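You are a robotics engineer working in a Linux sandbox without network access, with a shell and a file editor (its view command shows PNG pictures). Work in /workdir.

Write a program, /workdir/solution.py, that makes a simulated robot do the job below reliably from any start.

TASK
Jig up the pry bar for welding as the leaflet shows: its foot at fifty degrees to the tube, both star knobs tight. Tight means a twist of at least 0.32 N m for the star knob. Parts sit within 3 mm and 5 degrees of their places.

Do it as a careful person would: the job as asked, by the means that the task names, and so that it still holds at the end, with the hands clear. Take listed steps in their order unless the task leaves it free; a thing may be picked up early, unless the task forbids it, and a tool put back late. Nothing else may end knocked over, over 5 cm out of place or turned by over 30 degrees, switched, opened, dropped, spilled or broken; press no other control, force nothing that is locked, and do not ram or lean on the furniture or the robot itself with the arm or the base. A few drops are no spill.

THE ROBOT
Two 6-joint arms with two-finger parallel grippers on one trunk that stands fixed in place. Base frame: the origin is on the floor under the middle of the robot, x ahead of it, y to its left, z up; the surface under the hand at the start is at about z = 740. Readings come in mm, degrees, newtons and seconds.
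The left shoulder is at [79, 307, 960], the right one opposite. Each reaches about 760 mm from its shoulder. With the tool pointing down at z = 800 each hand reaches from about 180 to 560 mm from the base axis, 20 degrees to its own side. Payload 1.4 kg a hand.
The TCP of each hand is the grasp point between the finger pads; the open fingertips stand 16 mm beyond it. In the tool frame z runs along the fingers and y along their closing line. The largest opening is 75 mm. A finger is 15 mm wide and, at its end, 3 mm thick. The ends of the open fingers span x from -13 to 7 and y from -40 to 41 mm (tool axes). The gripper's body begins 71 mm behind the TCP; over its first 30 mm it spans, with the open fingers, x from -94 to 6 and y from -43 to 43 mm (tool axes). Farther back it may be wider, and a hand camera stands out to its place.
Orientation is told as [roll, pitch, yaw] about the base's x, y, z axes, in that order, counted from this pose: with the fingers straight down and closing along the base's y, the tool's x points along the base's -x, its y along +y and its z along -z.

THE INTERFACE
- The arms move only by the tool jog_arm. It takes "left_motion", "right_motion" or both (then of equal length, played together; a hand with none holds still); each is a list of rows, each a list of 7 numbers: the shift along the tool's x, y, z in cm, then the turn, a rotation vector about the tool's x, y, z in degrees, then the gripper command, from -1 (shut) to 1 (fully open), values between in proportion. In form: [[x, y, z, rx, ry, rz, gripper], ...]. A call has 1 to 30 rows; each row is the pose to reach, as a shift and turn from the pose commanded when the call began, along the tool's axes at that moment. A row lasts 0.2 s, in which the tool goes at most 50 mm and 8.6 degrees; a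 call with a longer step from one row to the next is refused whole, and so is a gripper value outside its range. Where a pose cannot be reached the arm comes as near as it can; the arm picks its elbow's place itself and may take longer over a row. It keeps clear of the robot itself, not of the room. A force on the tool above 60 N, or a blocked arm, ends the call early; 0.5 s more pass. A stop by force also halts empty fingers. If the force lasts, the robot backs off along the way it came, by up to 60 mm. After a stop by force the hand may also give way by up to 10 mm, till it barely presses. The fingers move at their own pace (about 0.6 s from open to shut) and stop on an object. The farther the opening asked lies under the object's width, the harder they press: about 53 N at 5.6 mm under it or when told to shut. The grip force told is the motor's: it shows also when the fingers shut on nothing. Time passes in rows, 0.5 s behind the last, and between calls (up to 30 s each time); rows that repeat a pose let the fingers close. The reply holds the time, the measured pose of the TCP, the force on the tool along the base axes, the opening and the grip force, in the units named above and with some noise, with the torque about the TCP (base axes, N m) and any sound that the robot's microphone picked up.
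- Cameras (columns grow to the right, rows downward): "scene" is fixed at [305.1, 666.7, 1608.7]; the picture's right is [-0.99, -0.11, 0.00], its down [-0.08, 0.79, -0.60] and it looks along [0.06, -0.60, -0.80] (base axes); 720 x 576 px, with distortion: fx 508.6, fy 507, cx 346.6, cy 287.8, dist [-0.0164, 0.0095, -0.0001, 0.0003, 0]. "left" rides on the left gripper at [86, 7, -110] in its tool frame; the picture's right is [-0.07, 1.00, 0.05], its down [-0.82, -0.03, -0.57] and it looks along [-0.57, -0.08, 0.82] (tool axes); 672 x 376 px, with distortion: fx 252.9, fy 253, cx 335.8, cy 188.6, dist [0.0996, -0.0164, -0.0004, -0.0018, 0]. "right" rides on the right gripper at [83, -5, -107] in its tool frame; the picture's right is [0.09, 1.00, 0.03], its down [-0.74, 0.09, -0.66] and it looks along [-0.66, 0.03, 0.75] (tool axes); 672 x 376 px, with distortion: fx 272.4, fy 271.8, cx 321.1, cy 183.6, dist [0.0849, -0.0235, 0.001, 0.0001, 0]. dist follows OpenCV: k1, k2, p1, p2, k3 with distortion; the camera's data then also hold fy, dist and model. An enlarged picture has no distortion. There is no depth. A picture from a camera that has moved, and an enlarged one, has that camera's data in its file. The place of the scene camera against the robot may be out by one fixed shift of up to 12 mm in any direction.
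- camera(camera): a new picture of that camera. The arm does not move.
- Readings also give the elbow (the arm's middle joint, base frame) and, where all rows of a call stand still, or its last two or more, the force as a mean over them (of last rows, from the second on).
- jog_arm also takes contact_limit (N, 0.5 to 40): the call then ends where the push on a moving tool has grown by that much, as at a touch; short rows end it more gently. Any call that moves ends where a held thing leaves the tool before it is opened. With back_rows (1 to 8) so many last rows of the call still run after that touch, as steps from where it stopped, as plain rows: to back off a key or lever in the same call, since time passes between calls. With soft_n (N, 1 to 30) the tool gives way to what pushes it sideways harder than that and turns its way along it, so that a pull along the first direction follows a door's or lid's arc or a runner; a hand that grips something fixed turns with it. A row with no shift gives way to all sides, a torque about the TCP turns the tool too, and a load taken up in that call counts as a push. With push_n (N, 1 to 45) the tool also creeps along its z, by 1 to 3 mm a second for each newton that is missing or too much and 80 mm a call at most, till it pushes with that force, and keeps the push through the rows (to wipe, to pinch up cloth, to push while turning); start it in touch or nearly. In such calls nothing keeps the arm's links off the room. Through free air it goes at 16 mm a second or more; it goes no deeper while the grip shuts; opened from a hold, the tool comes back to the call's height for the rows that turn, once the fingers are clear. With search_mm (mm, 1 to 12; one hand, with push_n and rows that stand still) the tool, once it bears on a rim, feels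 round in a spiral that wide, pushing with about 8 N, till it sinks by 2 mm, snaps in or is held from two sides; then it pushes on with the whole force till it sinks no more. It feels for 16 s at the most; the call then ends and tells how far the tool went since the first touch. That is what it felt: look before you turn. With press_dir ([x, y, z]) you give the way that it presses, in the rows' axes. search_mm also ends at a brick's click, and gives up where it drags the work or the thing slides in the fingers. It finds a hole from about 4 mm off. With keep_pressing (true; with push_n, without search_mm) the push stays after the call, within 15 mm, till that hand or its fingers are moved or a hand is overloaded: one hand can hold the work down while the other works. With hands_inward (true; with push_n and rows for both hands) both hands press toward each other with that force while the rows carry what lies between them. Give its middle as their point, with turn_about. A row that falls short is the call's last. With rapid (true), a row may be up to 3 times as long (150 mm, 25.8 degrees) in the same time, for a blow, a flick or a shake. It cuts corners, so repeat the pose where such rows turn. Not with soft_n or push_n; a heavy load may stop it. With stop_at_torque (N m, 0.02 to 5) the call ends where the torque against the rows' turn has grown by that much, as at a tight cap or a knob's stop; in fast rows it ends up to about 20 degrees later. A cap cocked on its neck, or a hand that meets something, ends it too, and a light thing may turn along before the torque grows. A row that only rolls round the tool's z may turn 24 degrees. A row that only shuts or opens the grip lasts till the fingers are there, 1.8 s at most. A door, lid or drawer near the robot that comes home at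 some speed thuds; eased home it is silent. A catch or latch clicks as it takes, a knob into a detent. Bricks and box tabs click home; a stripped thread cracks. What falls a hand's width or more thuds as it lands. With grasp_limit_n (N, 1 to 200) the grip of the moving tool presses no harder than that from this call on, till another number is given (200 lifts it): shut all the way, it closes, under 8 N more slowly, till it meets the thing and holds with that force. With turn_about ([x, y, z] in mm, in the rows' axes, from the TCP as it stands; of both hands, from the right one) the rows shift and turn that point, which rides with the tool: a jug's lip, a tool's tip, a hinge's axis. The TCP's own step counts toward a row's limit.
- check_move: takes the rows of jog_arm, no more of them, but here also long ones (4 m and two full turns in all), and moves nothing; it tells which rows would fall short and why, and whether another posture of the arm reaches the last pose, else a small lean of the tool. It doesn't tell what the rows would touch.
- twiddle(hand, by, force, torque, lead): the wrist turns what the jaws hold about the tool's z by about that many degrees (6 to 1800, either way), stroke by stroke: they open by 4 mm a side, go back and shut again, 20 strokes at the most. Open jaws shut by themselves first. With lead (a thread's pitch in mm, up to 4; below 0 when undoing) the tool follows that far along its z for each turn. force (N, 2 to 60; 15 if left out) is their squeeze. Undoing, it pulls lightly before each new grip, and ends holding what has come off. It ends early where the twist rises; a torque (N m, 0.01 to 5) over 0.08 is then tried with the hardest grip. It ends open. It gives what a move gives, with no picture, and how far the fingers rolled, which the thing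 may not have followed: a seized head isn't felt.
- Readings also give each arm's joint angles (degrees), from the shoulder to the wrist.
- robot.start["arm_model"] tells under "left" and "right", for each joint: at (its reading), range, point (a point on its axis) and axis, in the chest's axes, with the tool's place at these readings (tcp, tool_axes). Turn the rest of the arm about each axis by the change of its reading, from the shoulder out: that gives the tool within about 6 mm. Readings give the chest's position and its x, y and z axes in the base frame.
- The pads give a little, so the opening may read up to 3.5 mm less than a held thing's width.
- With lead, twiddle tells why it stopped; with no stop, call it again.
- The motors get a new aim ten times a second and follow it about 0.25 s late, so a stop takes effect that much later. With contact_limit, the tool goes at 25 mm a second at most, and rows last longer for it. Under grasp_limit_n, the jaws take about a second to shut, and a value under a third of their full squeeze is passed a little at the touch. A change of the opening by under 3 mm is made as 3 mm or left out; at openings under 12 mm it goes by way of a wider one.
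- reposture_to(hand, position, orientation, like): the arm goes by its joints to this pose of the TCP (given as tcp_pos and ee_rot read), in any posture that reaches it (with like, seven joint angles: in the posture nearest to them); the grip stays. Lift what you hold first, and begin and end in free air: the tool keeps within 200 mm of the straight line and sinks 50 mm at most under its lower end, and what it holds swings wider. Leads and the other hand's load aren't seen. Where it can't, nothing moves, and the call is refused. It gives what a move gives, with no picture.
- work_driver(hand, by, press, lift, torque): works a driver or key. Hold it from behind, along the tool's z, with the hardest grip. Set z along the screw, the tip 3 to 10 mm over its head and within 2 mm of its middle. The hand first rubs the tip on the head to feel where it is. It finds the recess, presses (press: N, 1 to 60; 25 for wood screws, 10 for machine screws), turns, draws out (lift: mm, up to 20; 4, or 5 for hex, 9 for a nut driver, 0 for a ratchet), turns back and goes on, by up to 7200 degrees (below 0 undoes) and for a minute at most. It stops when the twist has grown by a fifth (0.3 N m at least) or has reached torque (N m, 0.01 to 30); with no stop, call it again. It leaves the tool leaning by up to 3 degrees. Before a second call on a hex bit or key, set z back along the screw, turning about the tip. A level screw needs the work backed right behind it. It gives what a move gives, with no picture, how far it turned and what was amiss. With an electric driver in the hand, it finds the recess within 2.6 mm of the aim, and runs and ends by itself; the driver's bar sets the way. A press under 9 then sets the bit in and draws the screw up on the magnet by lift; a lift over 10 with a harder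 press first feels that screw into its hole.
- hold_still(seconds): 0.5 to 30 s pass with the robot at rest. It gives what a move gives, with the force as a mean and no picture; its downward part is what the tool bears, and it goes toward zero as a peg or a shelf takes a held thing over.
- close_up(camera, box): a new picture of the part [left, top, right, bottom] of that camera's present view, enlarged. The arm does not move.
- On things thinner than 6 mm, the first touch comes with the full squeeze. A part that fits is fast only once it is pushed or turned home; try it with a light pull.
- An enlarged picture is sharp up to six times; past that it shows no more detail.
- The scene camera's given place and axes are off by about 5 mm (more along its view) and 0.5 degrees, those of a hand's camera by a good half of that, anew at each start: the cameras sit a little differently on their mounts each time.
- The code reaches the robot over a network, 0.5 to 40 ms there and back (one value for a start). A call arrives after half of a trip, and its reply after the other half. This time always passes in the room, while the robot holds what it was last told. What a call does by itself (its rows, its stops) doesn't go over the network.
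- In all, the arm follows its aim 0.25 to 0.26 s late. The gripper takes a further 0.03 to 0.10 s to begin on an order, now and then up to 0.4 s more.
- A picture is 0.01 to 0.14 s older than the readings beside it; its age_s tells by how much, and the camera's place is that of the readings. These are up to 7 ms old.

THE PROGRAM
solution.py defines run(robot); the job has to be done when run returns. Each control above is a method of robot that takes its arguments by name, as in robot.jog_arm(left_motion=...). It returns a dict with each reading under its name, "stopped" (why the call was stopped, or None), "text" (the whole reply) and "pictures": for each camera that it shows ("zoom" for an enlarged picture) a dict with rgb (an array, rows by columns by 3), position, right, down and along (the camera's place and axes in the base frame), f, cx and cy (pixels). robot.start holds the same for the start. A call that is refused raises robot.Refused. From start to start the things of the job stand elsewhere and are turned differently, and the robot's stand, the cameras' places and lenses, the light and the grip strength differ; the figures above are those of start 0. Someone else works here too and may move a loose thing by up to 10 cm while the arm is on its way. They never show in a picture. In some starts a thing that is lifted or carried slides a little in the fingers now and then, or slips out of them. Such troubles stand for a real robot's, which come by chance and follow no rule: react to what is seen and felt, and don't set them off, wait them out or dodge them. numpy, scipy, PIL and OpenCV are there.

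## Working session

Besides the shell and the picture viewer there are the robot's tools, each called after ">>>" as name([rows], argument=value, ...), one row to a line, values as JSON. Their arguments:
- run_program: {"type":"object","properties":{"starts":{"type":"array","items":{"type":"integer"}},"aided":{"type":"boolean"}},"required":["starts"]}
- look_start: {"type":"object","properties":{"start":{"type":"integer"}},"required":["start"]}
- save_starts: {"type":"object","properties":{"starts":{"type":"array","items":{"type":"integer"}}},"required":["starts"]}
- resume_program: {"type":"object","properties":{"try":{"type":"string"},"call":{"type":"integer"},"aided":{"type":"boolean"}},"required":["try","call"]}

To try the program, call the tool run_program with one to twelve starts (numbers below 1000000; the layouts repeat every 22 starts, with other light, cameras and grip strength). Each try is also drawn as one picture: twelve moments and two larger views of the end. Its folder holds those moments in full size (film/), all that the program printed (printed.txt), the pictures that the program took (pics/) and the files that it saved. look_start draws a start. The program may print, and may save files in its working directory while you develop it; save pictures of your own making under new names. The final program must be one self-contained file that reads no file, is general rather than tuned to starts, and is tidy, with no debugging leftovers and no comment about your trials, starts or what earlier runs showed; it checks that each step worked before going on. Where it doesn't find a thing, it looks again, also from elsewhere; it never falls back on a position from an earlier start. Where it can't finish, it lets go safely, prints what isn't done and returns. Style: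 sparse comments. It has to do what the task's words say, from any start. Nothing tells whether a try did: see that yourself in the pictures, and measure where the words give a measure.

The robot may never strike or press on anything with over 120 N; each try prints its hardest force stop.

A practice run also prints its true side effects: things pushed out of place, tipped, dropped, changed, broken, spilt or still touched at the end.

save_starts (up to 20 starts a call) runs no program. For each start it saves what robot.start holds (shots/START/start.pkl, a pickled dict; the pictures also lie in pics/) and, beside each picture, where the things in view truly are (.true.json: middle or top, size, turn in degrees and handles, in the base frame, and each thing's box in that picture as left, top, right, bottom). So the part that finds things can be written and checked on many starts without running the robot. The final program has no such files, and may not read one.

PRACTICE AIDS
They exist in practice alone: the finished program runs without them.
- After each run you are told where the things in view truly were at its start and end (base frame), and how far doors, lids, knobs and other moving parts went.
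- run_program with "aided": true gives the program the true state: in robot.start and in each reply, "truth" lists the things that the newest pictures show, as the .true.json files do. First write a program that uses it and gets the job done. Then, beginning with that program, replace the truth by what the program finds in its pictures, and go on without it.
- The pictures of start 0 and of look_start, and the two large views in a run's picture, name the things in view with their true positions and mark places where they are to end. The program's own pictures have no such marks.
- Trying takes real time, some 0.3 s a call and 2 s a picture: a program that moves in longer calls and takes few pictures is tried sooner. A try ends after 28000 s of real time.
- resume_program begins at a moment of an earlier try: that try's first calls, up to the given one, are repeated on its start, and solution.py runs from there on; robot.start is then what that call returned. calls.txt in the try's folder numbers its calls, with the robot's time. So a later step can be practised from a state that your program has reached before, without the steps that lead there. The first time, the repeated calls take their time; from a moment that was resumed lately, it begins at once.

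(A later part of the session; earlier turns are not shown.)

```bash
cd /workdir && cat src/a_geom.py src/b_shapes.py
```

```text
import collections
import functools
import itertools
import operator

import cv2
import numpy as np
from scipy import ndimage
from scipy.spatial import ConvexHull, cKDTree
from scipy.spatial.transform import Rotation

X, Y, Z = np.eye(3)


# ---------------------------------------------------------------- geometry

def unit(v):
    v = np.asarray(v, float)
    return v / np.maximum(np.linalg.norm(v, axis=-1, keepdims=True), 1e-12)


def norm(v):
    return np.linalg.norm(v, axis=-1)


def rot(vector_deg):
    vectors = np.array(vector_deg, float)
    return Rotation.from_rotvec(vectors.reshape(-1, 3), degrees=True).as_matrix().reshape(vectors.shape + (3,))


def rotvec(matrix):
    matrices = matrix[..., :3, :3]
    return Rotation.from_matrix(matrices.reshape(-1, 3, 3)).as_rotvec(degrees=True).reshape(matrices.shape[:-1])


def pose(p=(0, 0, 0), R=np.eye(3)):
    p, R = np.asarray(p, float), np.asarray(R, float)
    T = np.zeros(np.broadcast_shapes(p.shape[:-1], R.shape[:-2]) + (4, 4))
    T[..., :3, :3], T[..., :3, 3], T[..., 3, 3] = R, p, 1
    return T


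def inv(T):
    Rt = np.swapaxes(T[..., :3, :3], -1, -2)
    return pose(-(Rt @ T[..., :3, 3:])[..., 0], Rt)


def apply(T, points):
    points = np.asarray(points, float)
    if T.ndim == 2:
        return points @ T[:3, :3].T + T[:3, 3]
    return points @ np.swapaxes(T[..., :3, :3], -1, -2) + T[..., None, :3, 3]


def shifted(T, shift):
    return pose(T[..., :3, 3] + shift, T[..., :3, :3])


def turned(T, vector_deg, about):
    return pose(about) @ pose(R=rot(vector_deg)) @ pose(-np.asarray(about, float)) @ T


def spin(angle):
    return pose(R=rot(np.multiply.outer(angle, Z)))


def blend(A, B, t):
    t = np.asarray(t, float)[..., None]
    return pose(A[:3, 3] + t * (B[:3, 3] - A[:3, 3]), A[:3, :3] @ rot(t * rotvec(inv(A) @ B)))


def gap(A, B):
    """Distance and angle between two poses."""
    return norm(A[..., :3, 3] - B[..., :3, 3]), norm(rotvec(inv(A) @ B))


def angle_between(a, b):
    return np.degrees(np.arccos(np.clip((unit(a) * unit(b)).sum(-1), -1, 1)))


def align(a, b):
    """Shortest turn, as a rotation vector, that takes direction a to b."""
    axis = np.cross(a, b)
    if norm(axis) < 1e-9:
        axis = np.cross(a, X if abs(unit(a)[0]) < 0.9 else Y)
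    return unit(axis) * angle_between(a, b)


def heading(v):
    return np.degrees(np.arctan2(v[..., 1], v[..., 0]))


def wrap(angle, period=360.0):
    return (angle + period / 2) % period - period / 2


def circle(radius, count=24, centre=(0, 0)):
    a = np.arange(count) * 2 * np.pi / count
    return np.c_[np.cos(a), np.sin(a)] * np.reshape(radius, (-1, 1)) + centre


def at_height(xy, z=0.0):
    xy = np.asarray(xy, float)
    return np.concatenate([xy, np.full(xy.shape[:-1] + (1,), float(z))], -1)


# -------------------------------------------------------------- kinematics

SHOULDER, UPPER_ARM, FOREARM, FOREARM_BEND, WRIST = 20.0, 264.0, 252.24, 13.76, 74.0
TOOL = np.array([44.0, 0.0, 166.3])
LOW = np.array([-148.0, -88, 2, -88, -88, -118])
HIGH = np.array([148.0, 118, 175, 88, 88, 118])


def link_frames(base, q):
    """Frames of the six joints and the tool for joint angles in this file's convention."""
    q = np.asarray(q, float)
    bend = np.radians(FOREARM_BEND)
    chain = [(base, Z), (SHOULDER * X, Y), (UPPER_ARM * Z, Y),
             (FOREARM * np.array([-np.sin(bend), 0, np.cos(bend)]), Y), (WRIST * Z, X), (0 * Z, Z)]
    T, frames = np.eye(4), []
    for i, (offset, axis) in enumerate(chain):
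        T = T @ pose(offset, rot(q[..., i, None] * axis))
        frames.append(T)
    return frames + [T @ pose(TOOL)]


def forward(base, q):
    return link_frames(base, q)[-1]


def nudge(q, shift):
    """The small change of the joints that shifts the tool without turning it."""
    *joints, tool = link_frames(0 * X, q)
    axes = [frame[..., :3, :3] @ axis for frame, axis in zip(joints, (Z, Y, Y, Y, X, Z))]
    moves = np.stack([np.cross(axis, (tool - frame)[..., :3, 3]) for frame, axis in zip(joints, axes)], -2)
    J = np.concatenate([moves, 1000 * np.stack(axes, -2)], -1)
    return np.degrees(np.linalg.solve(J @ np.swapaxes(J, -1, -2) + 100 * np.eye(6), (moves @ shift)[..., None])[..., 0])


def inverse(base, T):
    """Joint angles for tool poses, and their least distance from a joint's end in degrees."""
    R = T[..., :3, :3]
    w = T[..., :3, 3] - R @ TOOL - base
    pan = np.arctan2(w[..., 1], w[..., 0])
    out = np.stack([np.cos(pan), np.sin(pan), 0 * pan], -1)
    side = np.cross(Z, out)
    pitch = np.arctan2((R[..., 2] * out).sum(-1), R[..., 2, 2]) % (2 * np.pi)
    swing = -np.arcsin(np.clip((R[..., 2] * side).sum(-1), -1, 1))
    roll = np.arctan2((R[..., 0] * side).sum(-1), (R[..., 1] * side).sum(-1))
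    r = norm(w[..., :2]) - SHOULDER - WRIST * np.sin(pitch)
    h = w[..., 2] - WRIST * np.cos(pitch)
    cosine = (r * r + h * h - UPPER_ARM ** 2 - FOREARM ** 2) / (2 * UPPER_ARM * FOREARM)
    fold = np.arccos(np.clip(cosine, -1, 1))
    lift = np.arctan2(r, h) - np.arctan2(FOREARM * np.sin(fold), UPPER_ARM + FOREARM * np.cos(fold))
    elbow = fold + np.radians(FOREARM_BEND)
    q = np.degrees(np.stack([pan, lift, elbow, pitch - lift - elbow, swing, roll], -1))
    spare = UPPER_ARM + FOREARM - np.hypot(r, h)
    return q, np.minimum(np.minimum(q - LOW, HIGH - q).min(-1), spare / 2)


# ------------------------------------------------------------------ shapes

class Body:
    """A union of convex solids, each given as its corners and its face planes."""

    def __init__(self, solids=()):
        self.solids = list(solids)
        self.low = np.array([c.min(0) for c, _ in self.solids]).reshape(-1, 3)
        self.high = np.array([c.max(0) for c, _ in self.solids]).reshape(-1, 3)

    @staticmethod
    def of(*clouds):
        hulls = [ConvexHull(cloud) for cloud in clouds]
        return Body((h.points[h.vertices], np.unique(h.equations.round(6), axis=0)) for h in hulls)

    def __add__(self, other):
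        return Body(self.solids + other.solids)

    def moved(self, T):
        back = inv(T)
        return Body((apply(T, corners), planes @ back) for corners, planes in self.solids)

    def skin(self, step):
        """Points spread over the surface, the corners first."""
        clouds = [corners for corners, _ in self.solids]
        for corners, _ in self.solids:
            for triangle in corners[ConvexHull(corners).simplices]:
                count = int(2 * norm(triangle - np.roll(triangle, 1, 0)).max() / step) + 1
                i, j = np.triu_indices(count + 1)
                clouds.append(np.c_[i, j - i, count - j] / count @ triangle)
        points = np.vstack(clouds)
        points = points[self.distance(points, 1) > -0.3]
        tree, free = cKDTree(points), np.ones(len(points), bool)
        for i, point in enumerate(points):
            if free[i]:
                free[tree.query_ball_point(point, 0.8 * step)] = False
                free[i] = True
        return points[free]

    def between(self, a, b, radius):
        """The solids that come near the line from a to b."""
        line = a + np.linspace(0, 1, 60)[:, None, None] ** 2 * (b - a)
        near = norm(line - np.clip(line, self.low, self.high)).min(0) < radius
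        return Body(s for s, keep in zip(self.solids, near) if keep)

    def distance(self, points, limit=40.0):
        """Distance of each point from the body, below zero inside it, told up to the limit."""
        flat = np.reshape(points, (-1, 3))
        result = np.full(len(flat), float(limit))
        if self.solids:
            close = np.flatnonzero(flat[:, 2] < self.high[:, 2].max() + limit)
            x, y, z = np.ascontiguousarray(flat[close].T)
            for (_, planes), low, high in zip(self.solids, self.low - limit, self.high + limit):
                i = np.flatnonzero((y > low[1]) & (y < high[1]))
                i = close[i[(x[i] > low[0]) & (x[i] < high[0]) & (z[i] > low[2]) & (z[i] < high[2])]]
                if len(i):
                    result[i] = np.minimum(result[i], (planes[:, :3] @ flat[i].T + planes[:, 3:]).max(0))
        return result.reshape(np.shape(points)[:-1])

    def span(self, points, way):
        """Where lines through the points first enter the body and last leave it."""
        first, last = np.full(points.shape[:-1], 999.0), np.full(points.shape[:-1], -999.0)
        for _, planes in self.solids:
            rate = planes[:, :3] @ way + 1e-7
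            t = -(points @ planes[:, :3].T + planes[:, 3]) / rate
            enter, leave = t[..., rate < 0].max(-1), t[..., rate > 0].min(-1)
            met = enter < leave
            first[met], last[met] = np.minimum(first, enter)[met], np.maximum(last, leave)[met]
        return first, last

    def hides(self, points, eye, shrink=0.15):
        if not self.solids or not len(points):
            return np.zeros(len(points), bool)
        planes = np.concatenate([p for _, p in self.solids])
        first = np.cumsum([0] + [len(p) for _, p in self.solids[:-1]])
        a = planes[:, :3] @ points.T + planes[:, 3:] + shrink
        rate = a - (planes[:, :3] @ eye + planes[:, 3] + shrink)[:, None]
        t = a / np.where(np.abs(rate) < 1e-9, -1e-9, rate)
        enter = np.maximum.reduceat(np.where(rate > 1e-9, t, 0), first)
        leave = np.minimum.reduceat(np.where(rate > 1e-9, 1, t), first)
        return (np.maximum(enter, 0) < np.minimum(leave, 1)).any(0)


def prism(outline, z0, z1):
    return np.vstack([at_height(outline, z0), at_height(outline, z1)])


def box(xs, ys, zs):
    return np.array(list(itertools.product(xs, ys, zs)), float)


def lathe(profile, centre=(0, 0), count=28):
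    return np.vstack([at_height(circle(r, count, centre), z) for r, z in profile])


def rod(a, b, radius):
    a, b = np.asarray(a, float), np.asarray(b, float)
    return apply(pose(a, rot(align(Z, b - a))), prism(circle(radius * 1.08, 8), 0, norm(b - a)))


def bore(radius, z0, z1, centre=(0, 0)):
    return [(at_height(circle(radius, 20, centre), z), facing) for z, facing in ((z0, -Z), (z1, Z))]


def rounded_box(xs, ys, radius):
    """The outline of a rectangle with round corners."""
    arcs = loop(circle(radius, 16))[4 * np.arange(4)[:, None] + np.arange(5)]
    inner = np.array([xs, ys], float) + (radius, -radius)
    return (arcs + np.c_[inner[0, [1, 0, 0, 1]], inner[1, [1, 1, 0, 0]]][:, None]).reshape(-1, 2)


def along(path, step):
    """Points along a polyline, with the line's direction and the length that each stands for."""
    path, rows = np.asarray(path, float), []
    for a, b in zip(path, path[1:]):
        count = max(1, round(norm(b - a) / step))
        rows += [(a + (i + 0.5) / count * (b - a), unit(b - a), norm(b - a) / count) for i in range(count)]
    return [np.array(column) for column in zip(*rows)]


def loop(outline):
    return np.vstack([outline, outline[:1]])


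def spread_on_sphere(count):
    z, a = np.linspace(-1, 1, 2 * count + 1)[1::2], np.arange(count) * np.pi * (3 - 5 ** 0.5)
    return np.c_[np.sqrt(1 - z * z) * np.cos(a), np.sqrt(1 - z * z) * np.sin(a), z]


LOOKS = spread_on_sphere(200)


class Shape:
    """A thing's solids, and the edges by which a camera knows it."""

    def __init__(self, painted, plain=(), holes=(), scale=1.0, step=2.5, smooth=0.9):
        painted, plain = [c * scale for c in painted], [c * scale for c in plain]
        self.paint = Body.of(*painted)
        self.body = self.paint + Body.of(*plain)
        self.corners = np.vstack([c for c, _ in self.body.solids])
        self.centre = (self.paint.low.min(0) + self.paint.high.max(0)) / 2
        self.radius = norm(self.corners - self.centre).max()
        self.mouths = [rim.mean(0) * scale for rim, _ in holes]
        edges = []
        for k, cloud in enumerate(painted + plain):
            hull = ConvexHull(cloud)
            normals = hull.equations[:, :3]
            for (i, corner), j in np.ndenumerate(hull.neighbors):
                if i < j and normals[i] @ normals[j] < 0.9999:
                    ends = cloud[np.delete(hull.simplices[i], corner)]
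                    edges += [(*row, normals[i], normals[j], k < len(painted)) for row in zip(*along(ends, step))]
        P, D, _, N, _, _ = (np.array(column) for column in zip(*edges))
        probes = circle(0.2, 144)[1::2] @ np.stack([N, np.cross(D, N)], 1) + P[:, None]
        buried = (self.body.distance(probes, 1) < 0).sum(1)
        edges = [e for e, count in zip(edges, buried) if count not in (36, 72)]
        for rim, facing in holes:
            edges += [(*row, facing, facing, True) for row in zip(*along(loop(rim * scale), step))]
        self.points, self.tangents, self.lengths, self.left, self.right, self.tinted = (
            np.array(column) for column in zip(*edges))
        fold = (self.left * self.right).sum(1)
        self.rounded = (fold > smooth) & (fold < 0.9999)

    def skin(self):
        return self.body.skin(max(4.0, self.radius / 18))

    def filling(self):
        """Points inside the painted solids, and points just outside them."""
        cloud = np.random.default_rng(0).uniform(self.corners.min(0) - 8, self.corners.max(0) + 8, (20000, 3))
        depth = self.paint.distance(cloud, 10)
        return cloud[depth < -1], cloud[(depth > 3) & (depth < 7)]

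    def aspects(self):
        """For each way of looking: some edge points, their directions, the outward ways, and the edges' length."""
        table = []
        for way in LOOKS:
            i, outward = self.visible(self.centre + (300 + 2 * self.radius) * way)
            lengths = np.cumsum(self.lengths[i] * norm(np.cross(self.tangents[i], way)))
            k = np.searchsorted(lengths, (np.arange(48) + 0.5) / 48 * lengths[-1])
            table.append((self.points[i[k]], self.tangents[i[k]], outward[k] * self.tinted[i[k], None], lengths[-1]))
        return [np.float32(column) for column in zip(*table)]

    def signature(self, poses):
        """Numbers, in mm, that are alike for poses in which the thing looks alike."""
        mean = np.average(self.points, 0, self.lengths)
        spread = np.cov(self.points.T, aweights=self.lengths)
        skew = ((self.points - mean) * (norm(self.points - mean) ** 2 * self.lengths)[:, None]).sum(0)
        skew *= 10 / max(norm(skew), 50 * self.lengths.sum())
        R = poses[:, :3, :3]
        axes = (R @ spread @ np.swapaxes(R, 1, 2)).reshape(-1, 9) / np.sqrt(spread.trace())
        return np.c_[apply(poses, [self.centre])[:, 0], R @ skew, 1.5 * axes]

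    def rests(self):
        """The poses in which the thing can lie on a level top at the origin, and the tilt that each survives."""
        weight = self.filling[0].mean(0)
        planes = np.unique(ConvexHull(self.corners).equations.round(5), axis=0)
        heights = -(planes[:, :3] @ weight + planes[:, 3])
        cosines = planes[:, :3] @ planes[:, :3].T
        room = (heights - heights[:, None] * cosines) / np.sqrt(np.maximum(1 - cosines ** 2, 1e-9))
        tilts = np.degrees(np.arctan2(np.where(cosines > 0.9999, 99, room).min(1), heights))
        return [(pose(Z * height, rot(align(plane[:3], -Z))) @ pose(-weight), tilt)
                for plane, height, tilt in zip(planes, heights, tilts) if tilt > 0]

    def visible(self, eye):
        """The edge points seen from the eye, and for those on the outline the outward direction."""
        ray = eye - self.points
        left, right = (self.left * ray).sum(1) > 0, (self.right * ray).sum(1) > 0
        i = np.flatnonzero((left != right) | (left & ~self.rounded))
        i = i[~self.body.hides(self.points[i], eye)]
        outward = unit(np.cross(self.tangents[i], ray[i]))
        outward *= np.sign((outward * (self.left[i] + self.right[i])).sum(1, keepdims=True))
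        outline = left[i] != right[i]
        beyond = self.points[i] + outward - unit(ray[i]) * 2 * self.radius
        outline[outline] = ~self.paint.hides(beyond[outline], eye)
        return i, outward * outline[:, None]


# The jig at its drawn size, in mm. The origin is the middle of the plate's top, the lettering at +y.
PLATE_TOP, STUD_TOP = 26.5, 58.0
PIN_HOLES = [(-182.8, -48), (87.7, -89.2), (154.45, -33.9)]
SADDLE_HOLES = [(-125, -48), (-35, -48)]
CHILL_HOLE = (30, -48)
BLOCK_HOLES = [(86, 4), (120, 16)]
SPARE_HOLES = [(-175, 60), (30, 60), (170, -75)]
HEEL_HOLES = [(-125, 30), (-35, 30)]
STUDS = [(-125, -6), (-35, -6)]
HOLES = at_height(PIN_HOLES + SADDLE_HOLES + [CHILL_HOLE] + BLOCK_HOLES + SPARE_HOLES + HEEL_HOLES)

SQUARE = np.array([(-1.0, -1), (1, -1), (1, 1), (-1, 1)])
BLOCK_OUTLINE = np.array([(-12.0, -16), (51.8, -16), (78.2, 15.4), (-12, 25)])
FOOT_OUTLINE = np.array([(4.0, 0), (0, -4), (0, -16), (8, -24), (38, -24), (125.8, -2.9), (125.8, 0)])


def plate_marks():
    """Points, directions and widths of the lines painted on the plate."""
    rings = [(c, 12.2) for c in PIN_HOLES] + [(CHILL_HOLE, 11.7)] + [(c, 10.7) for c in BLOCK_HOLES]
    lines = [(loop(circle(r / np.cos(np.pi / 20), 20, c)), 2.0) for c, r in rings]
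    lines += [([(121, -28), (-172, -28), (-172, -68), (88, -68)], 1.2), ([(87.7, -73), (166.7, 21.2)], 1.2),
              ([(168, 17.6), (129.6, -59.7), (109.8, -83.6), (100, -84.3)], 1.2)]
    lines += [([(x, 76.5), (x, 88)], 2.3) for x in (-138.4, -127.4, -101.7, -78.7, -53.6, -1.1, 10.5, 47, 84.3)]
    lines += [([(x, y), (x + 6, y)], 1.9) for x in (12.3, 48.8) for y in (77.6, 82.4, 86.9)]
    sampled = [along(at_height(path), 3.5) for path, _ in lines]
    P, D = np.vstack([s[0] for s in sampled]), np.vstack([s[1] for s in sampled])
    widths = np.concatenate([np.full(len(s[0]), width) for s, (_, width) in zip(sampled, lines)])
    on_plate = P[:, 1] > -98
    return P[on_plate], D[on_plate], widths[on_plate]


MARK_POINTS, MARK_TANGENTS, MARK_WIDTHS = plate_marks()


def plate_shape(scale):
    studs = [prism(circle(4, 16, c), 0, STUD_TOP) for c in STUDS]
    return Shape([box((-200, 200), (-100, 100), (-PLATE_TOP, 0))], studs, scale=scale, step=8)


def part_shapes(scale):
    def peg(radius, length, centre=(0, 0)):
        return lathe([(radius, 0), (radius, 1.2 - length), (radius - 1.2, -length)], centre, 20)

    def tube_ends(section):
        return np.c_[np.full(len(section), -202), section], np.c_[78 + 0.839 * section[:, 0], section]

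    wall = np.array([(x, y, z) for x in (-14, 14) for y, z in ((20.5, 0), (28, 0), (28, 28), (23, 28), (20.5, 24.2))])
    arc = np.radians([-30, -15, -10, -5, 0, 5, 10, 15, 30])
    lobe = np.c_[np.cos(arc), np.sin(arc)] * (17.6 + 2 * np.cos(6 * arc))[:, None]
    star = [apply(spin(a), prism(np.vstack([lobe, -lobe]), 8.5, 21)) for a in (0, 60, 120)]
    mouths = list(zip(tube_ends(SQUARE * (18.2, 8.4) + (0, 10)), (-X, unit((1, -0.839, 0)))))
    return {
        "pin": Shape([lathe([(9.3, 0), (10, 0.7), (10, 31.2), (9.4, 31.8)])], [peg(6, 13)], scale=scale),
        "chill": Shape([prism(circle(16, 32), 0, 14.7)], [peg(6, 12)], scale=scale),
        "saddle": Shape([box((-14, 14), (-28, 28), (0, 15)), wall, wall * (1, -1, 1)],
                        [np.vstack([at_height(7 * SQUARE), at_height(6.5 * SQUARE, -12)])], scale=scale),
        "block": Shape([prism(BLOCK_OUTLINE, 0, 26)], [peg(6, 12), peg(6, 12, (34, 12))], scale=scale, step=3),
        "tube": Shape([np.vstack(tube_ends(SQUARE * (19.8, 9.6) + (0, 10)))], (), bore(10.5, 0.4, 19.6) + mouths,
                      scale, 4),
        "sleeve": Shape([prism(circle(9.8, 28), 0, 34)], (), bore(7.2, 0, 34), scale),
        "foot": Shape([prism(FOOT_OUTLINE, 0, 43.8)], (), bore(7.5, 0, 43.8, (21, -12)), scale, 3),
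        "strap": Shape([prism(rounded_box((-11, 11), (-54, 44), 2), 35, 44.8), box((-11, 11), (28, 44), (0, 35))],
                       [peg(4, 7, (0, 36))], bore(4.9, 35, 44.8), scale, 3),
        "knob": Shape(star, [prism(circle(8, 20), 0, 8.5)], bore(4.35, 0, 21), scale, smooth=0.3),
    }


def jig_board_shape(scale):
    rims = [circle(7.6, 12, c) for c in ((-125, 70), (-125, 15), (-125, -40), (-47, -18), (-35, -52))]
    rims += [8 * SQUARE + (x, 65) for x in (-45, 45)]
    return Shape([box((-160, 160), (-105, 105), (0, 18))], [box((30, 46), (-100, 20), (18, 52.5))],
                 [(at_height(rim, 18), Z) for rim in rims], scale, 6)


def bar_board_shape(stretch=1.0):
    rails = [box((x - 8, x + 8), (19, 93), (12, 24)) for x in (-108, 108)]
    return Shape([box((-160, 160), (-105, 105), (0, 12))], rails, scale=stretch, step=6)


def leaflet_shape(scale=1.0):
    face = np.array([(x, y, z) for y in (-224, 224) for x, z in ((0, 0), (151, 283), (170, 0))])
    return Shape([face], scale=scale, step=12)


# The hand in its tool frame; a finger's y counts from the face of its pad.
TIP = 15.2
FINGER_TIP = box((-6.5, 5.9), (0, 2.9), [TIP])
FINGER_KNEE = np.array([(6, 0.3, -12), (6, 7.7, -12), (-30, 0.8, -12), (-30, 7.7, -12)])
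FINGER_ROOT = np.array([(6, 3, -51), (6, 23.9, -51), (-70, 5, -51), (-70, 22, -51)])
FINGER = [np.vstack([FINGER_TIP, FINGER_KNEE]), np.vstack([FINGER_KNEE, FINGER_ROOT]),
          np.vstack([box((-94, 6), (5, 24), (-64, -51)), box([-57], (5, 19), [-39])])]
FINGERS = [Body.of(*[cloud * (1, side, 1) for cloud in FINGER]) for side in (1, -1)]
PALM = Body.of(box((-94, 6), (-43, 43), (-86, -59)))
MOTOR = Body.of(rod((-44, 0, -86), (-44, 0, -195), 30))
LINKS = [Body.of(rod((0, 0, -100), (0, 0, 35), 48)),
         Body.of(box((-35, 35), (-45, 45), (-35, 299))),
         Body.of(box((-92, -28), (-35, 35), (-20, 277)), box((-92, 35), (-45, 45), (-35, 70))),
         Body.of(box((-100, 32), (-35, 35), (20, 108)))]
TRUNK = Body.of(box((-70, 165), (-422, 422), (815, 862)), rod((0, 0, 0), (0, 0, 820), 90),
                rod((-32, 0, 860), (-32, 0, 1560), 26), box((-90, 40), (-110, 110), (1540, 1680)))


def jaws(width):
    return FINGERS[0].moved(pose(Y * width / 2)) + FINGERS[1].moved(pose(-Y * width / 2)) + PALM


def finger_shape(width):
    """The outline of both fingers as the hand's camera sees it."""
    shape = Shape([(cloud + Y * width / 2) * (1, side, 1) for cloud in FINGER[:2] for side in (1, -1)], step=1.2)
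    shape.rounded[:] = True
    shape.lengths *= np.where(shape.points[:, 2] > 15, 4, shape.points[:, 2] > -36)
    return shape
```

```bash
cd /workdir && cat src/c_vision.py
```

```text
# ------------------------------------------------------------------ vision

EDGE_BLEED = 0.15


def camera_pose(picture):
    axes = np.c_[picture["right"], picture["down"], picture["along"]]
    return pose(picture["position"], Rotation.from_matrix(axes).as_matrix())


def lookup(image, pixels, method=cv2.INTER_LINEAR):
    flat = np.reshape(pixels, (-1, 2)).astype(np.float32)
    grid = np.resize(flat, (len(flat) // 1024 + 1, 1024, 2))
    values = cv2.remap(image, grid, None, method).reshape((-1,) + image.shape[2:])
    return values[:len(flat)].reshape(np.shape(pixels)[:-1] + image.shape[2:])


class View:
    """An undistorted picture, the pose of its camera, and the robot's body at that moment."""

    def __init__(self, picture, T, robot_body, arm=None):
        self.rgb, self.T, self.robot_body = picture["rgb"], T, robot_body
        self.arm, self.q = arm, arm and arm.q
        self.f, self.middle = picture["f"], np.array([picture["cx"], picture["cy"]]) - 0.5
        self.size = np.array(self.rgb.shape[1::-1])

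    @property
    def eye(self):
        return self.T[:3, 3]

    @property
    def matrix(self):
        return np.array([(self.f, 0, self.middle[0]), (0, self.f, self.middle[1]), Z]) @ inv(self.T)[:3]

    def project(self, points):
        local = (points - self.eye) @ self.T[:3, :3]
        return local[..., :2] / np.maximum(local[..., 2:], 1) * self.f + self.middle

    def ground(self, pixels, height):
        rays = at_height((pixels - self.middle) / self.f, 1) @ self.T[:3, :3].T
        return self.eye + rays * (height - self.eye[2]) / np.minimum(rays[..., 2:], -1e-3)

    def inside(self, pixels, margin=2):
        return ((pixels >= margin) & (pixels < self.size - 1 - margin)).all(-1)

    def smooth(self, sigma):
        return cv2.GaussianBlur(self.rgb.astype(np.float32), (0, 0), sigma)

    def edges(self, points, tangents, reach, widths=None, colour=None, outward=None, tinted=None):
        """What the picture offers near model edges: the way across each, offsets along it in mm, and strengths."""
        pixels = self.project(points)
        across = unit(np.cross(tangents, points - self.eye))
        lengthwise = unit(self.project(points + 0.1 * tangents) - pixels)
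        normal = lengthwise[:, ::-1] * (1, -1)
        gain = ((self.project(points + 0.1 * across) - pixels) * normal).sum(1) * 10
        normal, gain = normal * np.sign(gain)[:, None], np.maximum(np.abs(gain), 1e-3)
        span = max(reach * np.median(gain), 2.5)
        blur = max(0.7, span / 14) if widths is None else 0.7
        steps = np.arange(-span, span + 0.01, 0.7 * blur)
        low, high = np.clip([pixels.min(0) - span - 12, pixels.max(0) + span + 14], 0, self.size).astype(int)
        image = cv2.GaussianBlur(self.rgb[low[1]:high[1], low[0]:high[0]].astype(np.float32), (0, 0), blur)
        line = (pixels - low)[:, None] + steps[:, None] * normal[:, None]

        def slope(at, direction):
            return lookup(image, at + blur * direction[:, None]) - lookup(image, at - blur * direction[:, None])

        if widths is None:
            response = norm(slope(line, normal))
            clean = np.maximum(response - 1.2 * norm(slope(line, lengthwise)), 0)
        else:
            half = (self.project(points + np.cross(Z, tangents) * widths[:, None] / 2) - pixels) * normal
            half = (np.maximum(np.abs(half.sum(1)), 1.2)[:, None] * normal)[:, None]
            rise, fall = slope(line - half, normal)[..., 0], -slope(line + half, normal)[..., 0]
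            clean = response = 1.7 * np.sqrt(np.maximum(rise, 0) * np.maximum(fall, 0))
        before, peak, after = response[:, :-2], response[:, 1:-1], response[:, 2:]
        clean, line = clean[:, 1:-1], line[:, 1:-1]
        floor = 4 + 0.06 * lookup(image, line).mean(-1)
        strength = clean ** 2 / (clean ** 2 + floor ** 2) * (peak >= before) * (peak > after)
        strength *= self.inside(line + low, 3)
        strength *= 0.7 + 0.3 * clean / np.maximum(clean.max(1, keepdims=True), 1e-6)
        fraction = np.clip(0.5 * (before - after) / np.minimum(before - 2 * peak + after, -1e-6), -1, 1)
        if colour:
            side = np.sign((outward * across).sum(1))
            out = (side[:, None] * normal * (1 + 1.5 * blur))[:, None]
            inner, outer = colour(lookup(image, line - out)), colour(lookup(image, line + out))
            suits = 0.2 + np.where(side[:, None], inner * (1 - 0.5 * outer), np.maximum(inner, outer))
            usual = np.percentile((suits * (strength > 0.3)).max(1)[tinted], 40) if tinted.any() else 0
            strength[tinted] *= np.minimum(suits[tinted] / max(usual, 0.2), 1)
        return across, (steps[1:-1] + 0.7 * blur * fraction) / gain[:, None], strength, 1 / gain


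class Thing:
    """A shape at a pose in the room."""

    def __init__(self, kind, shape, T):
        self.kind, self.shape, self.T, self.merit = kind, shape, T, 0.0

    @property
    def centre(self):
        return apply(self.T, self.shape.centre)

    @property
    def body(self):
        return self.shape.body.moved(self.T)

    def blot_edges(self, mask, view):
        shape = self.shape
        i, _ = shape.visible(apply(inv(self.T), view.eye))
        ends = shape.points[i, None] + (shape.tangents[i] * shape.lengths[i, None])[:, None] * [[-0.5], [0.5]]
        ends = view.project(apply(self.T, ends))
        width = int(3 + 3 * view.f / norm(self.centre - view.eye))
        cv2.polylines(mask, np.int32(ends[view.inside(ends, -20).all(1)].round()), False, 0, width)

    def paint_share(self, views, cover):
        """How much of what the pictures show in the thing's place has its colour."""
        if self.kind not in COLOURS:
            return 1.0
        points, shares = apply(self.T, self.shape.filling[0][:60]), [0.0]
        for view in views:
            pixels = view.project(points)
            seen = view.inside(pixels) & ~(cover + view.robot_body).hides(points, view.eye)
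            shares += list(COLOURS[self.kind](lookup(view.rgb, pixels))[seen])
        return np.mean(shares)

    def sight(self, view, T, cover, reach):
        shape = self.shape
        i, outward = shape.visible(apply(inv(T), view.eye))
        points = apply(T, shape.points[i] - outward * EDGE_BLEED * (self.kind != "finger"))
        tangents = shape.tangents[i] @ T[:3, :3].T
        lengths = shape.lengths[i] * norm(np.cross(tangents, unit(points - view.eye)))
        seen = view.inside(view.project(points), 4) & ~cover.hides(apply(self.T, shape.points[i]), view.eye)
        if seen.sum() < 3:
            return None
        offers = view.edges(points[seen], tangents[seen], reach, None, COLOURS.get(self.kind),
                            outward[seen] @ T[:3, :3].T, shape.tinted[i[seen]])
        return (points[seen], lengths[seen]) + offers


class Plate(Thing):
    """The jig plate, known by the lines painted on it."""

    def __init__(self, T, scale):
        super().__init__("plate", plate_shape(scale), T)
        self.scale = scale

    def at(self, xy, z=0.0, yaw=0.0):
        return self.T @ pose(at_height(xy, z) * self.scale) @ spin(yaw)

    def sight(self, view, T, cover, reach):
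        points, tangents = apply(T, MARK_POINTS * self.scale), MARK_TANGENTS @ T[:3, :3].T
        hidden = cover.hides(apply(self.T, MARK_POINTS * self.scale + Z), view.eye, -0.9)
        seen = view.inside(view.project(points), 4) & ~hidden
        if seen.sum() < 3:
            return None
        return (points[seen], np.full(seen.sum(), 3.5)) + view.edges(points[seen], tangents[seen], reach,
                                                                    MARK_WIDTHS[seen] * self.scale)


def information(spread):
    return spread if np.ndim(spread) == 2 else np.diag(np.repeat(spread, 3) ** -2.0)


class Fit:
    """The rigid motion of some things that lays their edges best onto the pictures.

    The spread (mm, degrees) or a full information matrix tells how far they may move,
    the slack how far each camera may be off, and the reaches how far edges are sought in each round.
    """

    def __init__(self, things, views, others=Body(), spread=(5, 10), reaches=(4, 2, 1), slack=0.0):
        self.centre = centre = np.mean([thing.centre for thing in things], 0)
        radius = max(norm(thing.centre - centre) + thing.shape.radius for thing in things)
        covers = [(others + view.robot_body).between(centre, view.eye, radius + 15) for view in views]
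        prior = np.diag(np.r_[np.zeros(6), np.repeat(np.maximum(np.broadcast_to(slack, len(views)), 0.01), 3) ** -2.0])
        prior[:6, :6] = information(spread)
        x = np.zeros(len(prior))
        self.expected, self.found, normal = np.zeros(len(views)), np.zeros(len(views)), prior
        for reach in reaches:
            blocks = []
            for v, (view, cover) in enumerate(zip(views, covers)):
                motion = shifted(self.motion_of(x), x[6 + 3 * v:9 + 3 * v])
                for thing in things:
                    sight = thing.sight(view, motion @ thing.T, cover, reach)
                    if sight:
                        points, lengths, across = sight[:3]
                        J = np.zeros((len(points), len(x)))
                        J[:, :3] = J[:, 6 + 3 * v:9 + 3 * v] = across
                        J[:, 3:6] = np.radians(np.cross(points - apply(motion, centre), across))
                        blocks.append((v, J, lengths, *sight[3:]))
            step = np.zeros(len(x))
            for share in (0.7, 0.45, 0.3, 0.2):
                normal, pull = prior.copy(), -prior @ x
                self.expected[:], self.found[:] = 0, 0
                for v, J, lengths, offsets, strength, pixel in blocks:
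                    misses = offsets - (J @ step)[:, None]
                    merit = strength / (1 + (misses / (share * reach + 0.7 * pixel[:, None])) ** 2) ** 2
                    best = np.arange(len(J)), merit.argmax(1)
                    weight = merit[best] * lengths / 10 / ((0.3 * pixel) ** 2 + 0.1 ** 2)
                    normal += J.T @ (J * weight[:, None])
                    pull += J.T @ (weight * offsets[best])
                    self.expected[v] += lengths.sum()
                    self.found[v] += lengths @ (strength / (1 + (misses / (0.5 + 0.6 * pixel[:, None])) ** 4)).max(1)
                step = np.linalg.solve(normal, pull)
            x[3:6], step[3:6] = rotvec(rot(step[3:6]) @ rot(x[3:6])), 0
            x += step
        self.motion, self.shifts = self.motion_of(x), x[6:].reshape(-1, 3)
        self.T = self.motion @ things[0].T
        self.covariance = np.linalg.inv(normal)[:6, :6]
        self.support = self.found.sum() / (self.expected.sum() + 10)

    def motion_of(self, x):
        return shifted(turned(np.eye(4), x[3:6], self.centre), x[:3])


def tint(*ramps):
    """How well a colour suits a thing: a product of ramps over log(red / green) and log(green / blue)."""
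    def share(rgb):
        red, green, blue = np.moveaxis(np.log(rgb + np.float32(10)), -1, 0)
        return np.prod([np.clip((a * (red - green) + b * (green - blue) - start) / (full - start), 0, 1)
                        for a, b, start, full in ramps], 0)
    return share


def darkness(image, *windows):
    """How much darker each pixel is than its surroundings, in each of these windows at least."""
    light = np.log(functools.reduce(np.maximum, cv2.split(image)) + np.float32(10))
    return np.min([cv2.morphologyEx(light, cv2.MORPH_BLACKHAT, np.uint8(window)) for window in windows], 0)


def hollow(image):
    return np.clip(2 * darkness(image, np.ones((1, 25)), np.ones((25, 1)), np.eye(19), np.eye(19)[::-1]) - 0.6, 0, 1)


def dusky(image):
    return np.clip(4 * darkness(image, np.ones((45, 45))) - 0.4, 0, 1)


def blackish(rgb):
    top = np.maximum(np.maximum(rgb[..., 0], rgb[..., 1]), rgb[..., 2])
    return tint((1, 1, 0.5, 0.25), (1, 1, -0.4, -0.2), (1, 0, -0.25, -0.12))(rgb) / (1 + (top / 150) ** 6)


COLOURS = {
    "finger": lambda rgb: 1 / (1 + (rgb.max(-1) / 80) ** 4),
    "pin": tint((1, -0.6, 0.25, 0.7)),
    "chill": tint((1, 0, 0.25, 0.6), (-0.35, 1, -0.05, 0.15)),
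    "strap": tint((-1, 0, 0.0, 0.22), (0, 1, -0.05, 0.1)),
    "saddle": tint((-1, -1, 0.1, 0.4), (0, -1, -0.05, 0.08)),
    "block": tint((-0.7, 1, 0.35, 0.85)),
    "knob": blackish,
}


def edge_pixels(image, mask=1):
    """The pixels on edges, the weakest first, with the slope across each and its strength."""
    dx, dy = (cv2.Sobel(np.log(image + 25), -1, *order) * 1000 for order in ((1, 0), (0, 1)))
    rows, columns = np.nonzero(cv2.Canny(np.int16(dx), np.int16(dy), 90, 160, L2gradient=True) * mask)
    slopes = np.stack([dx[rows, columns], dy[rows, columns]], -1)
    slopes = slopes[np.arange(len(rows)), norm(slopes).argmax(1)]
    order = np.argsort(norm(slopes))
    return np.c_[columns, rows][order], slopes[order], (norm(slopes) / np.hypot(norm(slopes), 300))[order]


class Evidence:
    """What several pictures agree on in a box of space, cell by cell: colours, and level edges by direction."""

    CELL, WAYS = 4.0, 12

    def __init__(self, views, low, high, cover):
        self.low = np.asarray(low, float)
        self.size = np.ceil((high - self.low) / self.CELL).astype(int) + 1
        self.heights = self.low[2] + self.CELL * np.arange(self.size[2])
        self.views, self.masks, self.polls, self.taken = views, [], {}, np.zeros(self.size[::-1], bool)
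        for view in views:
            pixels = np.stack(np.meshgrid(*[(np.arange(n // 8) + 0.5) * n / (n // 8) for n in view.size]), -1)
            spots = view.ground(pixels, low[2]).reshape(-1, 3)
            hidden = (view.robot_body + cover).hides(spots, view.eye, -4) | (unit(view.eye - spots)[:, 2] < 0.45)
            self.masks.append(cv2.resize(np.uint8(~hidden).reshape(pixels.shape[:2]), tuple(view.size)))
        self.count = self.gather(np.float32(mask[::2, ::2]) for mask in self.masks) + 0.7
        self.unexplained = [mask.copy() for mask in self.masks]

    def explain(self, thing):
        """Leaves a known thing's space and edges out of further searches."""
        body = thing.body
        ranges = [np.arange(a - 4, b + 8, self.CELL) for a, b in zip(body.low.min(0), body.high.max(0))]
        cells = self.cells(np.stack(np.meshgrid(*ranges), -1)).ravel()
        self.taken.put(cells[body.distance(self.middles(cells), 3) < 2], True)
        for view, mask in zip(self.views, self.unexplained):
            thing.blot_edges(mask, view)
        vars(self).pop("edges", None)

    def gather(self, half_size_images):
        total = np.zeros(self.size[::-1], np.float32)
        for view, image in zip(self.views, half_size_images):
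            lens = view.matrix * [[1], [1], [2]]
            for layer, z in zip(total, self.heights):
                H = np.c_[lens[:, :2] * self.CELL, lens @ np.r_[self.low[:2], z, 1]]
                layer += cv2.warpPerspective(image, H, tuple(self.size[:2]), flags=cv2.WARP_INVERSE_MAP | 1)
        return total

    def votes(self, colour):
        if colour not in self.polls:
            images = (colour(cv2.pyrDown(view.rgb)) * mask[::2, ::2] for view, mask in zip(self.views, self.masks))
            self.polls[colour] = self.gather(np.float32(image) for image in images) / self.count
        return self.polls[colour]

    def edges(self):
        volume = np.zeros((self.WAYS, *self.size[::-1]), np.float16)
        for view, mask in zip(self.views, self.unexplained):
            pixels, slopes, strength = edge_pixels(view.smooth(1.1), mask)
            spots = view.ground(pixels, self.heights[:, None, None])
            way = heading(view.ground(pixels + unit(slopes)[:, ::-1] * (1, -1), self.low[2]) - spots[0]) * self.WAYS / 180
            cells = self.cells(spots)
            for parity in (0, 1):
                nearest = np.round((way - parity) / 2).astype(int) * 2 + parity
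                share = strength * np.minimum(1.6 * (1 - np.abs(way - nearest)), 1)
                volume.reshape(self.WAYS, -1)[nearest % self.WAYS, cells] += share
        for k, count in enumerate(self.count):
            layer = np.float32(volume[:, k]) / count
            layer[:, 0, 0] = 0
            for way, image in enumerate(layer):
                volume[way, k] = 1.5 * cv2.GaussianBlur(image, (3, 3), 0.65) - 2 * cv2.blur(image, (11, 11))
        return volume

    def cells(self, points):
        """The number of the cell that holds each point; zero outside the box."""
        x, y, z = np.moveaxis(((points - self.low) / self.CELL + 1.5).astype(np.int32) - 1, -1, 0)
        inside = (x >= 0) & (y >= 0) & (z >= 0) & (x < self.size[0]) & (y < self.size[1]) & (z < self.size[2])
        return ((z * self.size[1] + y) * self.size[0] + x) * inside

    def middles(self, cells):
        return self.low + self.CELL * np.stack(np.unravel_index(cells, self.size[::-1])[::-1], 1)

    def blobs(self, colour, radius, wanted, count):
        """Places where most pictures show the colour and its surroundings do not."""
        votes, wide = self.votes(colour) ** 2, int(radius / 3) * 2 + 3
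        contrast = ndimage.uniform_filter(votes * ~self.taken, 3) - 1.3 * ndimage.uniform_filter(votes, (3, wide, wide))
        contrast = ndimage.gaussian_filter(np.maximum(contrast, 0) ** 2, (1, radius / 16, radius / 16))
        cells = np.flatnonzero((contrast > 2e-4) & (contrast == ndimage.maximum_filter(contrast, 3)))
        spots = self.middles(cells[np.argsort(-contrast.take(cells))])
        spots = spots[wanted(spots)]
        return spots[distinct(spots, count, 0.7 * radius)]

    def level_poses(self, shape, rests, heights, wanted, count, rng):
        """Poses, resting between two heights, that lay the thing's level edges onto those of the pictures."""
        numbers = np.flatnonzero((self.edges > 0.1) & ~self.taken)
        ways, cells = np.divmod(numbers, self.size.prod())
        chance = np.float64(self.edges.take(numbers)) ** 3 * wanted(self.middles(cells))
        if not chance.any():
            return []
        drawn = rng.choice(len(numbers), 150000, p=chance / chance.sum())
        rests = np.array(rests)[:, :3, :3]
        points, tangents = (np.array(column) for column in zip(*[self.level_edges(shape, R[2]) for R in rests]))
        face, index = rng.integers(len(rests), size=len(drawn)), rng.integers(points.shape[1], size=len(drawn))
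        spots, anchors = self.middles(cells[drawn]), points[face, index]
        lowest = spots[:, 2] - (anchors * rests[face, 2]).sum(1) + (rests[:, 2] @ shape.corners.T).min(1)[face]
        keep = (lowest > heights[0]) & (lowest < heights[1])
        if not keep.any():
            return []
        yaw = (ways[drawn] + rng.uniform(-0.5, 0.5, len(drawn))) * 180 / self.WAYS + 180 * (np.arange(len(drawn)) % 2)
        yaw -= heading(tangents @ np.swapaxes(rests, 1, 2))[face, index]
        R = rot(yaw[keep, None] * Z) @ rests[face[keep]]

        def score(poses):
            up = (poses[:, 2, :3] @ rests[:, 2].T).argmax(1)
            way = np.round(heading(tangents[up] @ np.swapaxes(poses[:, :3, :3], 1, 2)) * self.WAYS / 180)
            places = self.cells(apply(poses, points[up])) + way.astype(int) % self.WAYS * self.size.prod()
            sunk = self.taken.take(self.cells(apply(poses, shape.filling[0][:20]))).mean(1)
            return np.minimum(np.float32(self.edges.take(places)), 0.4).mean(1) - np.maximum(sunk - 0.15, 0)

        turn = min(200 / shape.radius, 5) * np.array([0.5, 0.5, 1])
        stages = [(300, 20, 4, 1.5 * turn), (150, 30, 3, turn), (60, 40, 2, turn), (count, 40, 1.2, 0.6 * turn)]
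        return climb(score, pose(spots[keep] - (R @ anchors[keep, :, None])[..., 0], R), stages, rng, shape)[0]

    @staticmethod
    def level_edges(shape, up, count=70):
        points, tangents = (column[LOOKS @ up > 0.8].reshape(-1, 3) for column in shape.aspects[:2])
        level = np.random.default_rng(0).choice(np.flatnonzero(np.abs(tangents @ up) < 0.4), count)
        return points[level], tangents[level]


class Gallery:
    """Pictures of one place, brought to one scale and prepared to judge many poses of a thing at once."""

    WAYS = 8

    def __init__(self, kind, shape, centre, views, cover, leeway=25.0):
        self.shape, self.colour, self.sheets = shape, COLOURS.get(kind), []
        cell = 0.55 + shape.radius / 100
        self.size = size = 2 * int((1.15 * shape.radius + leeway) / cell)
        for view in views:
            R = rot(align(view.T[:3, 2], centre - view.eye)) @ view.T[:3, :3]
            ticks = ((np.arange(20) + 0.5) / 20 - 0.5) * size * cell
            spots = (centre + at_height(np.stack(np.meshgrid(ticks, ticks), -1)) @ R.T).reshape(-1, 3)
            near = spots + unit(view.eye - spots) * min(shape.radius, 30)
            hidden = (cover + view.robot_body).between(centre, view.eye, size * cell).hides(near, view.eye, -2)
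            free = np.float32(view.inside(view.project(spots), 6) & ~hidden).reshape(20, 20)
            corner = centre - (R[:, 0] + R[:, 1]) * size / 2 * cell
            H = view.matrix @ np.vstack([np.c_[R[:, :2] * cell / 2, corner], Z])
            image = cv2.pyrDown(cv2.warpPerspective(view.rgb, H, (2 * size, 2 * size), flags=cv2.WARP_INVERSE_MAP | 1,
                                                    borderMode=cv2.BORDER_REPLICATE))
            free = cv2.resize(free, (size, size))
            free[[0, -1]] = free[:, [0, -1]] = 0
            pixels, slopes, strength = edge_pixels(np.float32(image))
            layers = np.zeros((size, size, self.WAYS), np.float32)
            off = wrap((heading(slopes)[:, None] + 90) * self.WAYS / 180 - np.arange(self.WAYS), self.WAYS)
            layers[pixels[:, 1], pixels[:, 0]] = strength[:, None] * np.clip(2 - 2 * np.abs(off), 0, 1)
            layers = 1.5 * cv2.GaussianBlur(layers, (0, 0), 1.0) + 3 * cv2.GaussianBlur(layers, (0, 0), 3.0)
            layers -= 0.1 + cv2.blur(layers.mean(2), (21, 21))[..., None]
            paint = cv2.GaussianBlur(np.float32(self.colour(image)), (0, 0), 1.5) if self.colour else None
            self.sheets.append((np.float32(inv(pose(view.eye, R))), np.float32(norm(centre - view.eye) / cell),
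                                layers, paint, free))

    def score(self, poses):
        points, tangents, outward, lengths = self.shape.aspects
        total, weight = np.zeros(len(poses)), 0.5
        for to_camera, f, layers, paint, free in self.sheets:
            local = to_camera @ np.float32(poses)
            R, centres = local[:, :3, :3], apply(local, [self.shape.centre])
            look = ((centres @ R)[:, 0] @ LOOKS.T).argmin(1)
            x, y, z = np.moveaxis(R @ np.swapaxes(points[look], 1, 2) + local[:, :3, 3:], 1, 0)
            dx, dy, dz = np.moveaxis(R @ np.swapaxes(tangents[look], 1, 2), 1, 0)
            x, y = x / z, y / z

            def index(u, v):
                u, v = (np.clip(a + (self.size / 2 + 0.5), 0, self.size - 1).astype(np.int32) for a in (u, v))
                return v * self.size + u

            way = (np.arctan2(dy - y * dz, dx - x * dz) * (self.WAYS / np.pi) + (self.WAYS + 0.5)).astype(np.int32)
            here = index(f * x, f * y)
            merit = layers.take(here * self.WAYS + way % self.WAYS)
            if self.colour:
                ox, oy, _ = np.moveaxis(R @ np.swapaxes(outward[look], 1, 2), 1, 0) * 2.5
                merit += paint.take(index(f * x - ox, f * y - oy)) - paint.take(index(f * x + ox, f * y + oy))
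            total += (merit * free.take(here)).mean(1) * np.sqrt(lengths[look] / lengths.mean())
            weight += free[self.size // 4:-self.size // 4, self.size // 4:-self.size // 4].mean()
        return total / weight


def distinct(signatures, count, apart):
    """The first few rows that differ from each other."""
    left, chosen = np.arange(len(signatures)), []
    while len(left) and len(chosen) < count:
        chosen.append(left[0])
        left = left[norm(signatures[left] - signatures[left[0]]) > apart]
    return chosen


def climb(score, poses, stages, rng, shape=None):
    """Improves the best of many poses by ever smaller random steps; with a shape, keeps them varied."""
    values = np.concatenate([score(poses[i:i + 4000]) for i in range(0, len(poses), 4000)])
    centre = shape.centre if shape else np.zeros(3)
    for keep, count, shift, turn in stages:
        poses = poses[np.argsort(-values)[:8 * keep]]
        poses = poses[distinct(shape.signature(poses), keep, 6 + shape.radius / 12)] if shape else poses[:keep]
        steps = rng.normal(size=(len(poses), count, 6)) * np.r_[np.broadcast_to(shift, 3), np.broadcast_to(turn, 3)]
        steps[:, 0] = 0
        R = rot(steps[..., 3:]) @ poses[:, None, :3, :3]
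        tried = pose(apply(poses, [centre]) + steps[..., :3] - R @ centre, R)
        table = score(tried.reshape(-1, 4, 4)).reshape(len(poses), count)
        poses, values = tried[np.arange(len(poses)), table.argmax(1)], table.max(1)
    order = np.argsort(-values)
    return poses[order], values[order]


def dark_spots(view):
    return darkness(view.smooth(1.2), np.ones((25, 25))) > 0.6


def plate_guesses(view, height):
    """Poses of a plate of the drawn size that put two of its holes on two dark spots."""
    _, _, stats, middles = cv2.connectedComponentsWithStats(dark_spots(view).astype(np.uint8))
    spots = view.ground(middles, height)
    cell = norm(np.cross(view.ground(middles + (1, 0), height) - spots, view.ground(middles + (0, 1), height) - spots))
    area = stats[:, 4] * cell
    spots = spots[(area > 40) & (area < 420) & (stats[:, 4] > 0.45 * stats[:, 2] * stats[:, 3])]
    guesses = [np.zeros((0, 4, 4))]
    for a, b in itertools.combinations(HOLES[[0, 2, 3, 5, 7, 8, 9, 10]], 2):
        ratio = norm(spots[:, None] - spots) / norm(b - a)
        i, j = np.nonzero((ratio > 0.86) & (ratio < 1.12))
        if norm(b - a) > 150 and len(i):
            R = spin(heading(spots[j] - spots[i]) - heading(b - a))[:, :3, :3]
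            guesses.append(pose(view.eye + (spots[i] - view.eye) / ratio[i, j, None] - R @ a, R))
    return np.concatenate(guesses)


def seek_plate(view, guesses, scale, rng):
    def nearness(mask):
        near = np.exp(-cv2.distanceTransform((~mask).astype(np.uint8), cv2.DIST_L2, 3) / 4)
        return near - cv2.blur(near, (41, 41))

    lines = cv2.morphologyEx(view.smooth(0.7)[..., 0], cv2.MORPH_TOPHAT, np.ones((7, 7))) > 18
    cues = [(nearness(lines), MARK_POINTS[::6] * scale), (nearness(dark_spots(view)), HOLES * scale)]

    def score(poses):
        return sum(lookup(image, view.project(apply(poses, points))).mean(1) for image, points in cues)

    plate, fits = Plate(np.eye(4), scale), []
    for plate.T in climb(score, guesses, [(40, 60, 3, 1.5), (12, 100, 1.5, 0.8)], rng)[0][:5]:
        fits.append(Fit([plate], [view], spread=(20, 5), reaches=(10, 6, 3, 1.5)))
    return max(fits, key=lambda fit: fit.found[0])


def seek_leaflet(view, plate_centre, rng):
    """The leaflet that leans behind the plate: a light border round much print."""
    light = np.log(view.smooth(1.0).min(2) + 10)
    ink = cv2.morphologyEx(light, cv2.MORPH_BLACKHAT, np.ones((13, 13)))
    paper = light + ink
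    printed = np.minimum(cv2.blur(np.float32((ink > 0.45) & (paper > np.log(130))), (21, 21)) * 8, 1)
    light = cv2.blur(light, (3, 3))
    places = plate_centre + rng.normal((200, 30, 0), (70, 110, 0), (8000, 3))
    guesses, best = pose(places) @ spin(rng.uniform(-45, 45, len(places))), []
    for scale in (0.9, 0.96, 1.02, 1.08):
        def border(inset):
            up, side = 320 * scale - inset, 224 * scale - inset
            corners = [(up, side), (inset, side), (inset, -side), (up, -side)]
            return along(loop([a * unit((151, 0, 283)) + y * Y for a, y in corners]), 25)[0]

        inner = border(6)
        outer = inner + (inner - inner.mean(0)) * (0.11, 0.08, 0.11)
        page, beyond = np.vstack([border(50), border(110)]), border(-40)[::2]

        def score(poses):
            a, b, c, d = (view.project(apply(poses, points)) for points in (inner, outer, page, beyond))
            step = np.tanh(3 * (lookup(light, a) - lookup(light, b))) * view.inside(b)
            return step.mean(1) + lookup(printed, c).mean(1) - 0.5 * lookup(printed, d).mean(1)

        poses, values = climb(score, guesses, [(40, 60, (12, 12, 0), (0, 0, 3)), (8, 100, (4, 4, 0), (0, 0, 1))], rng)
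        best.append((values[0], scale, poses[0]))
    _, scale, T = max(best)
    return Thing("leaflet", leaflet_shape(scale), T)
```

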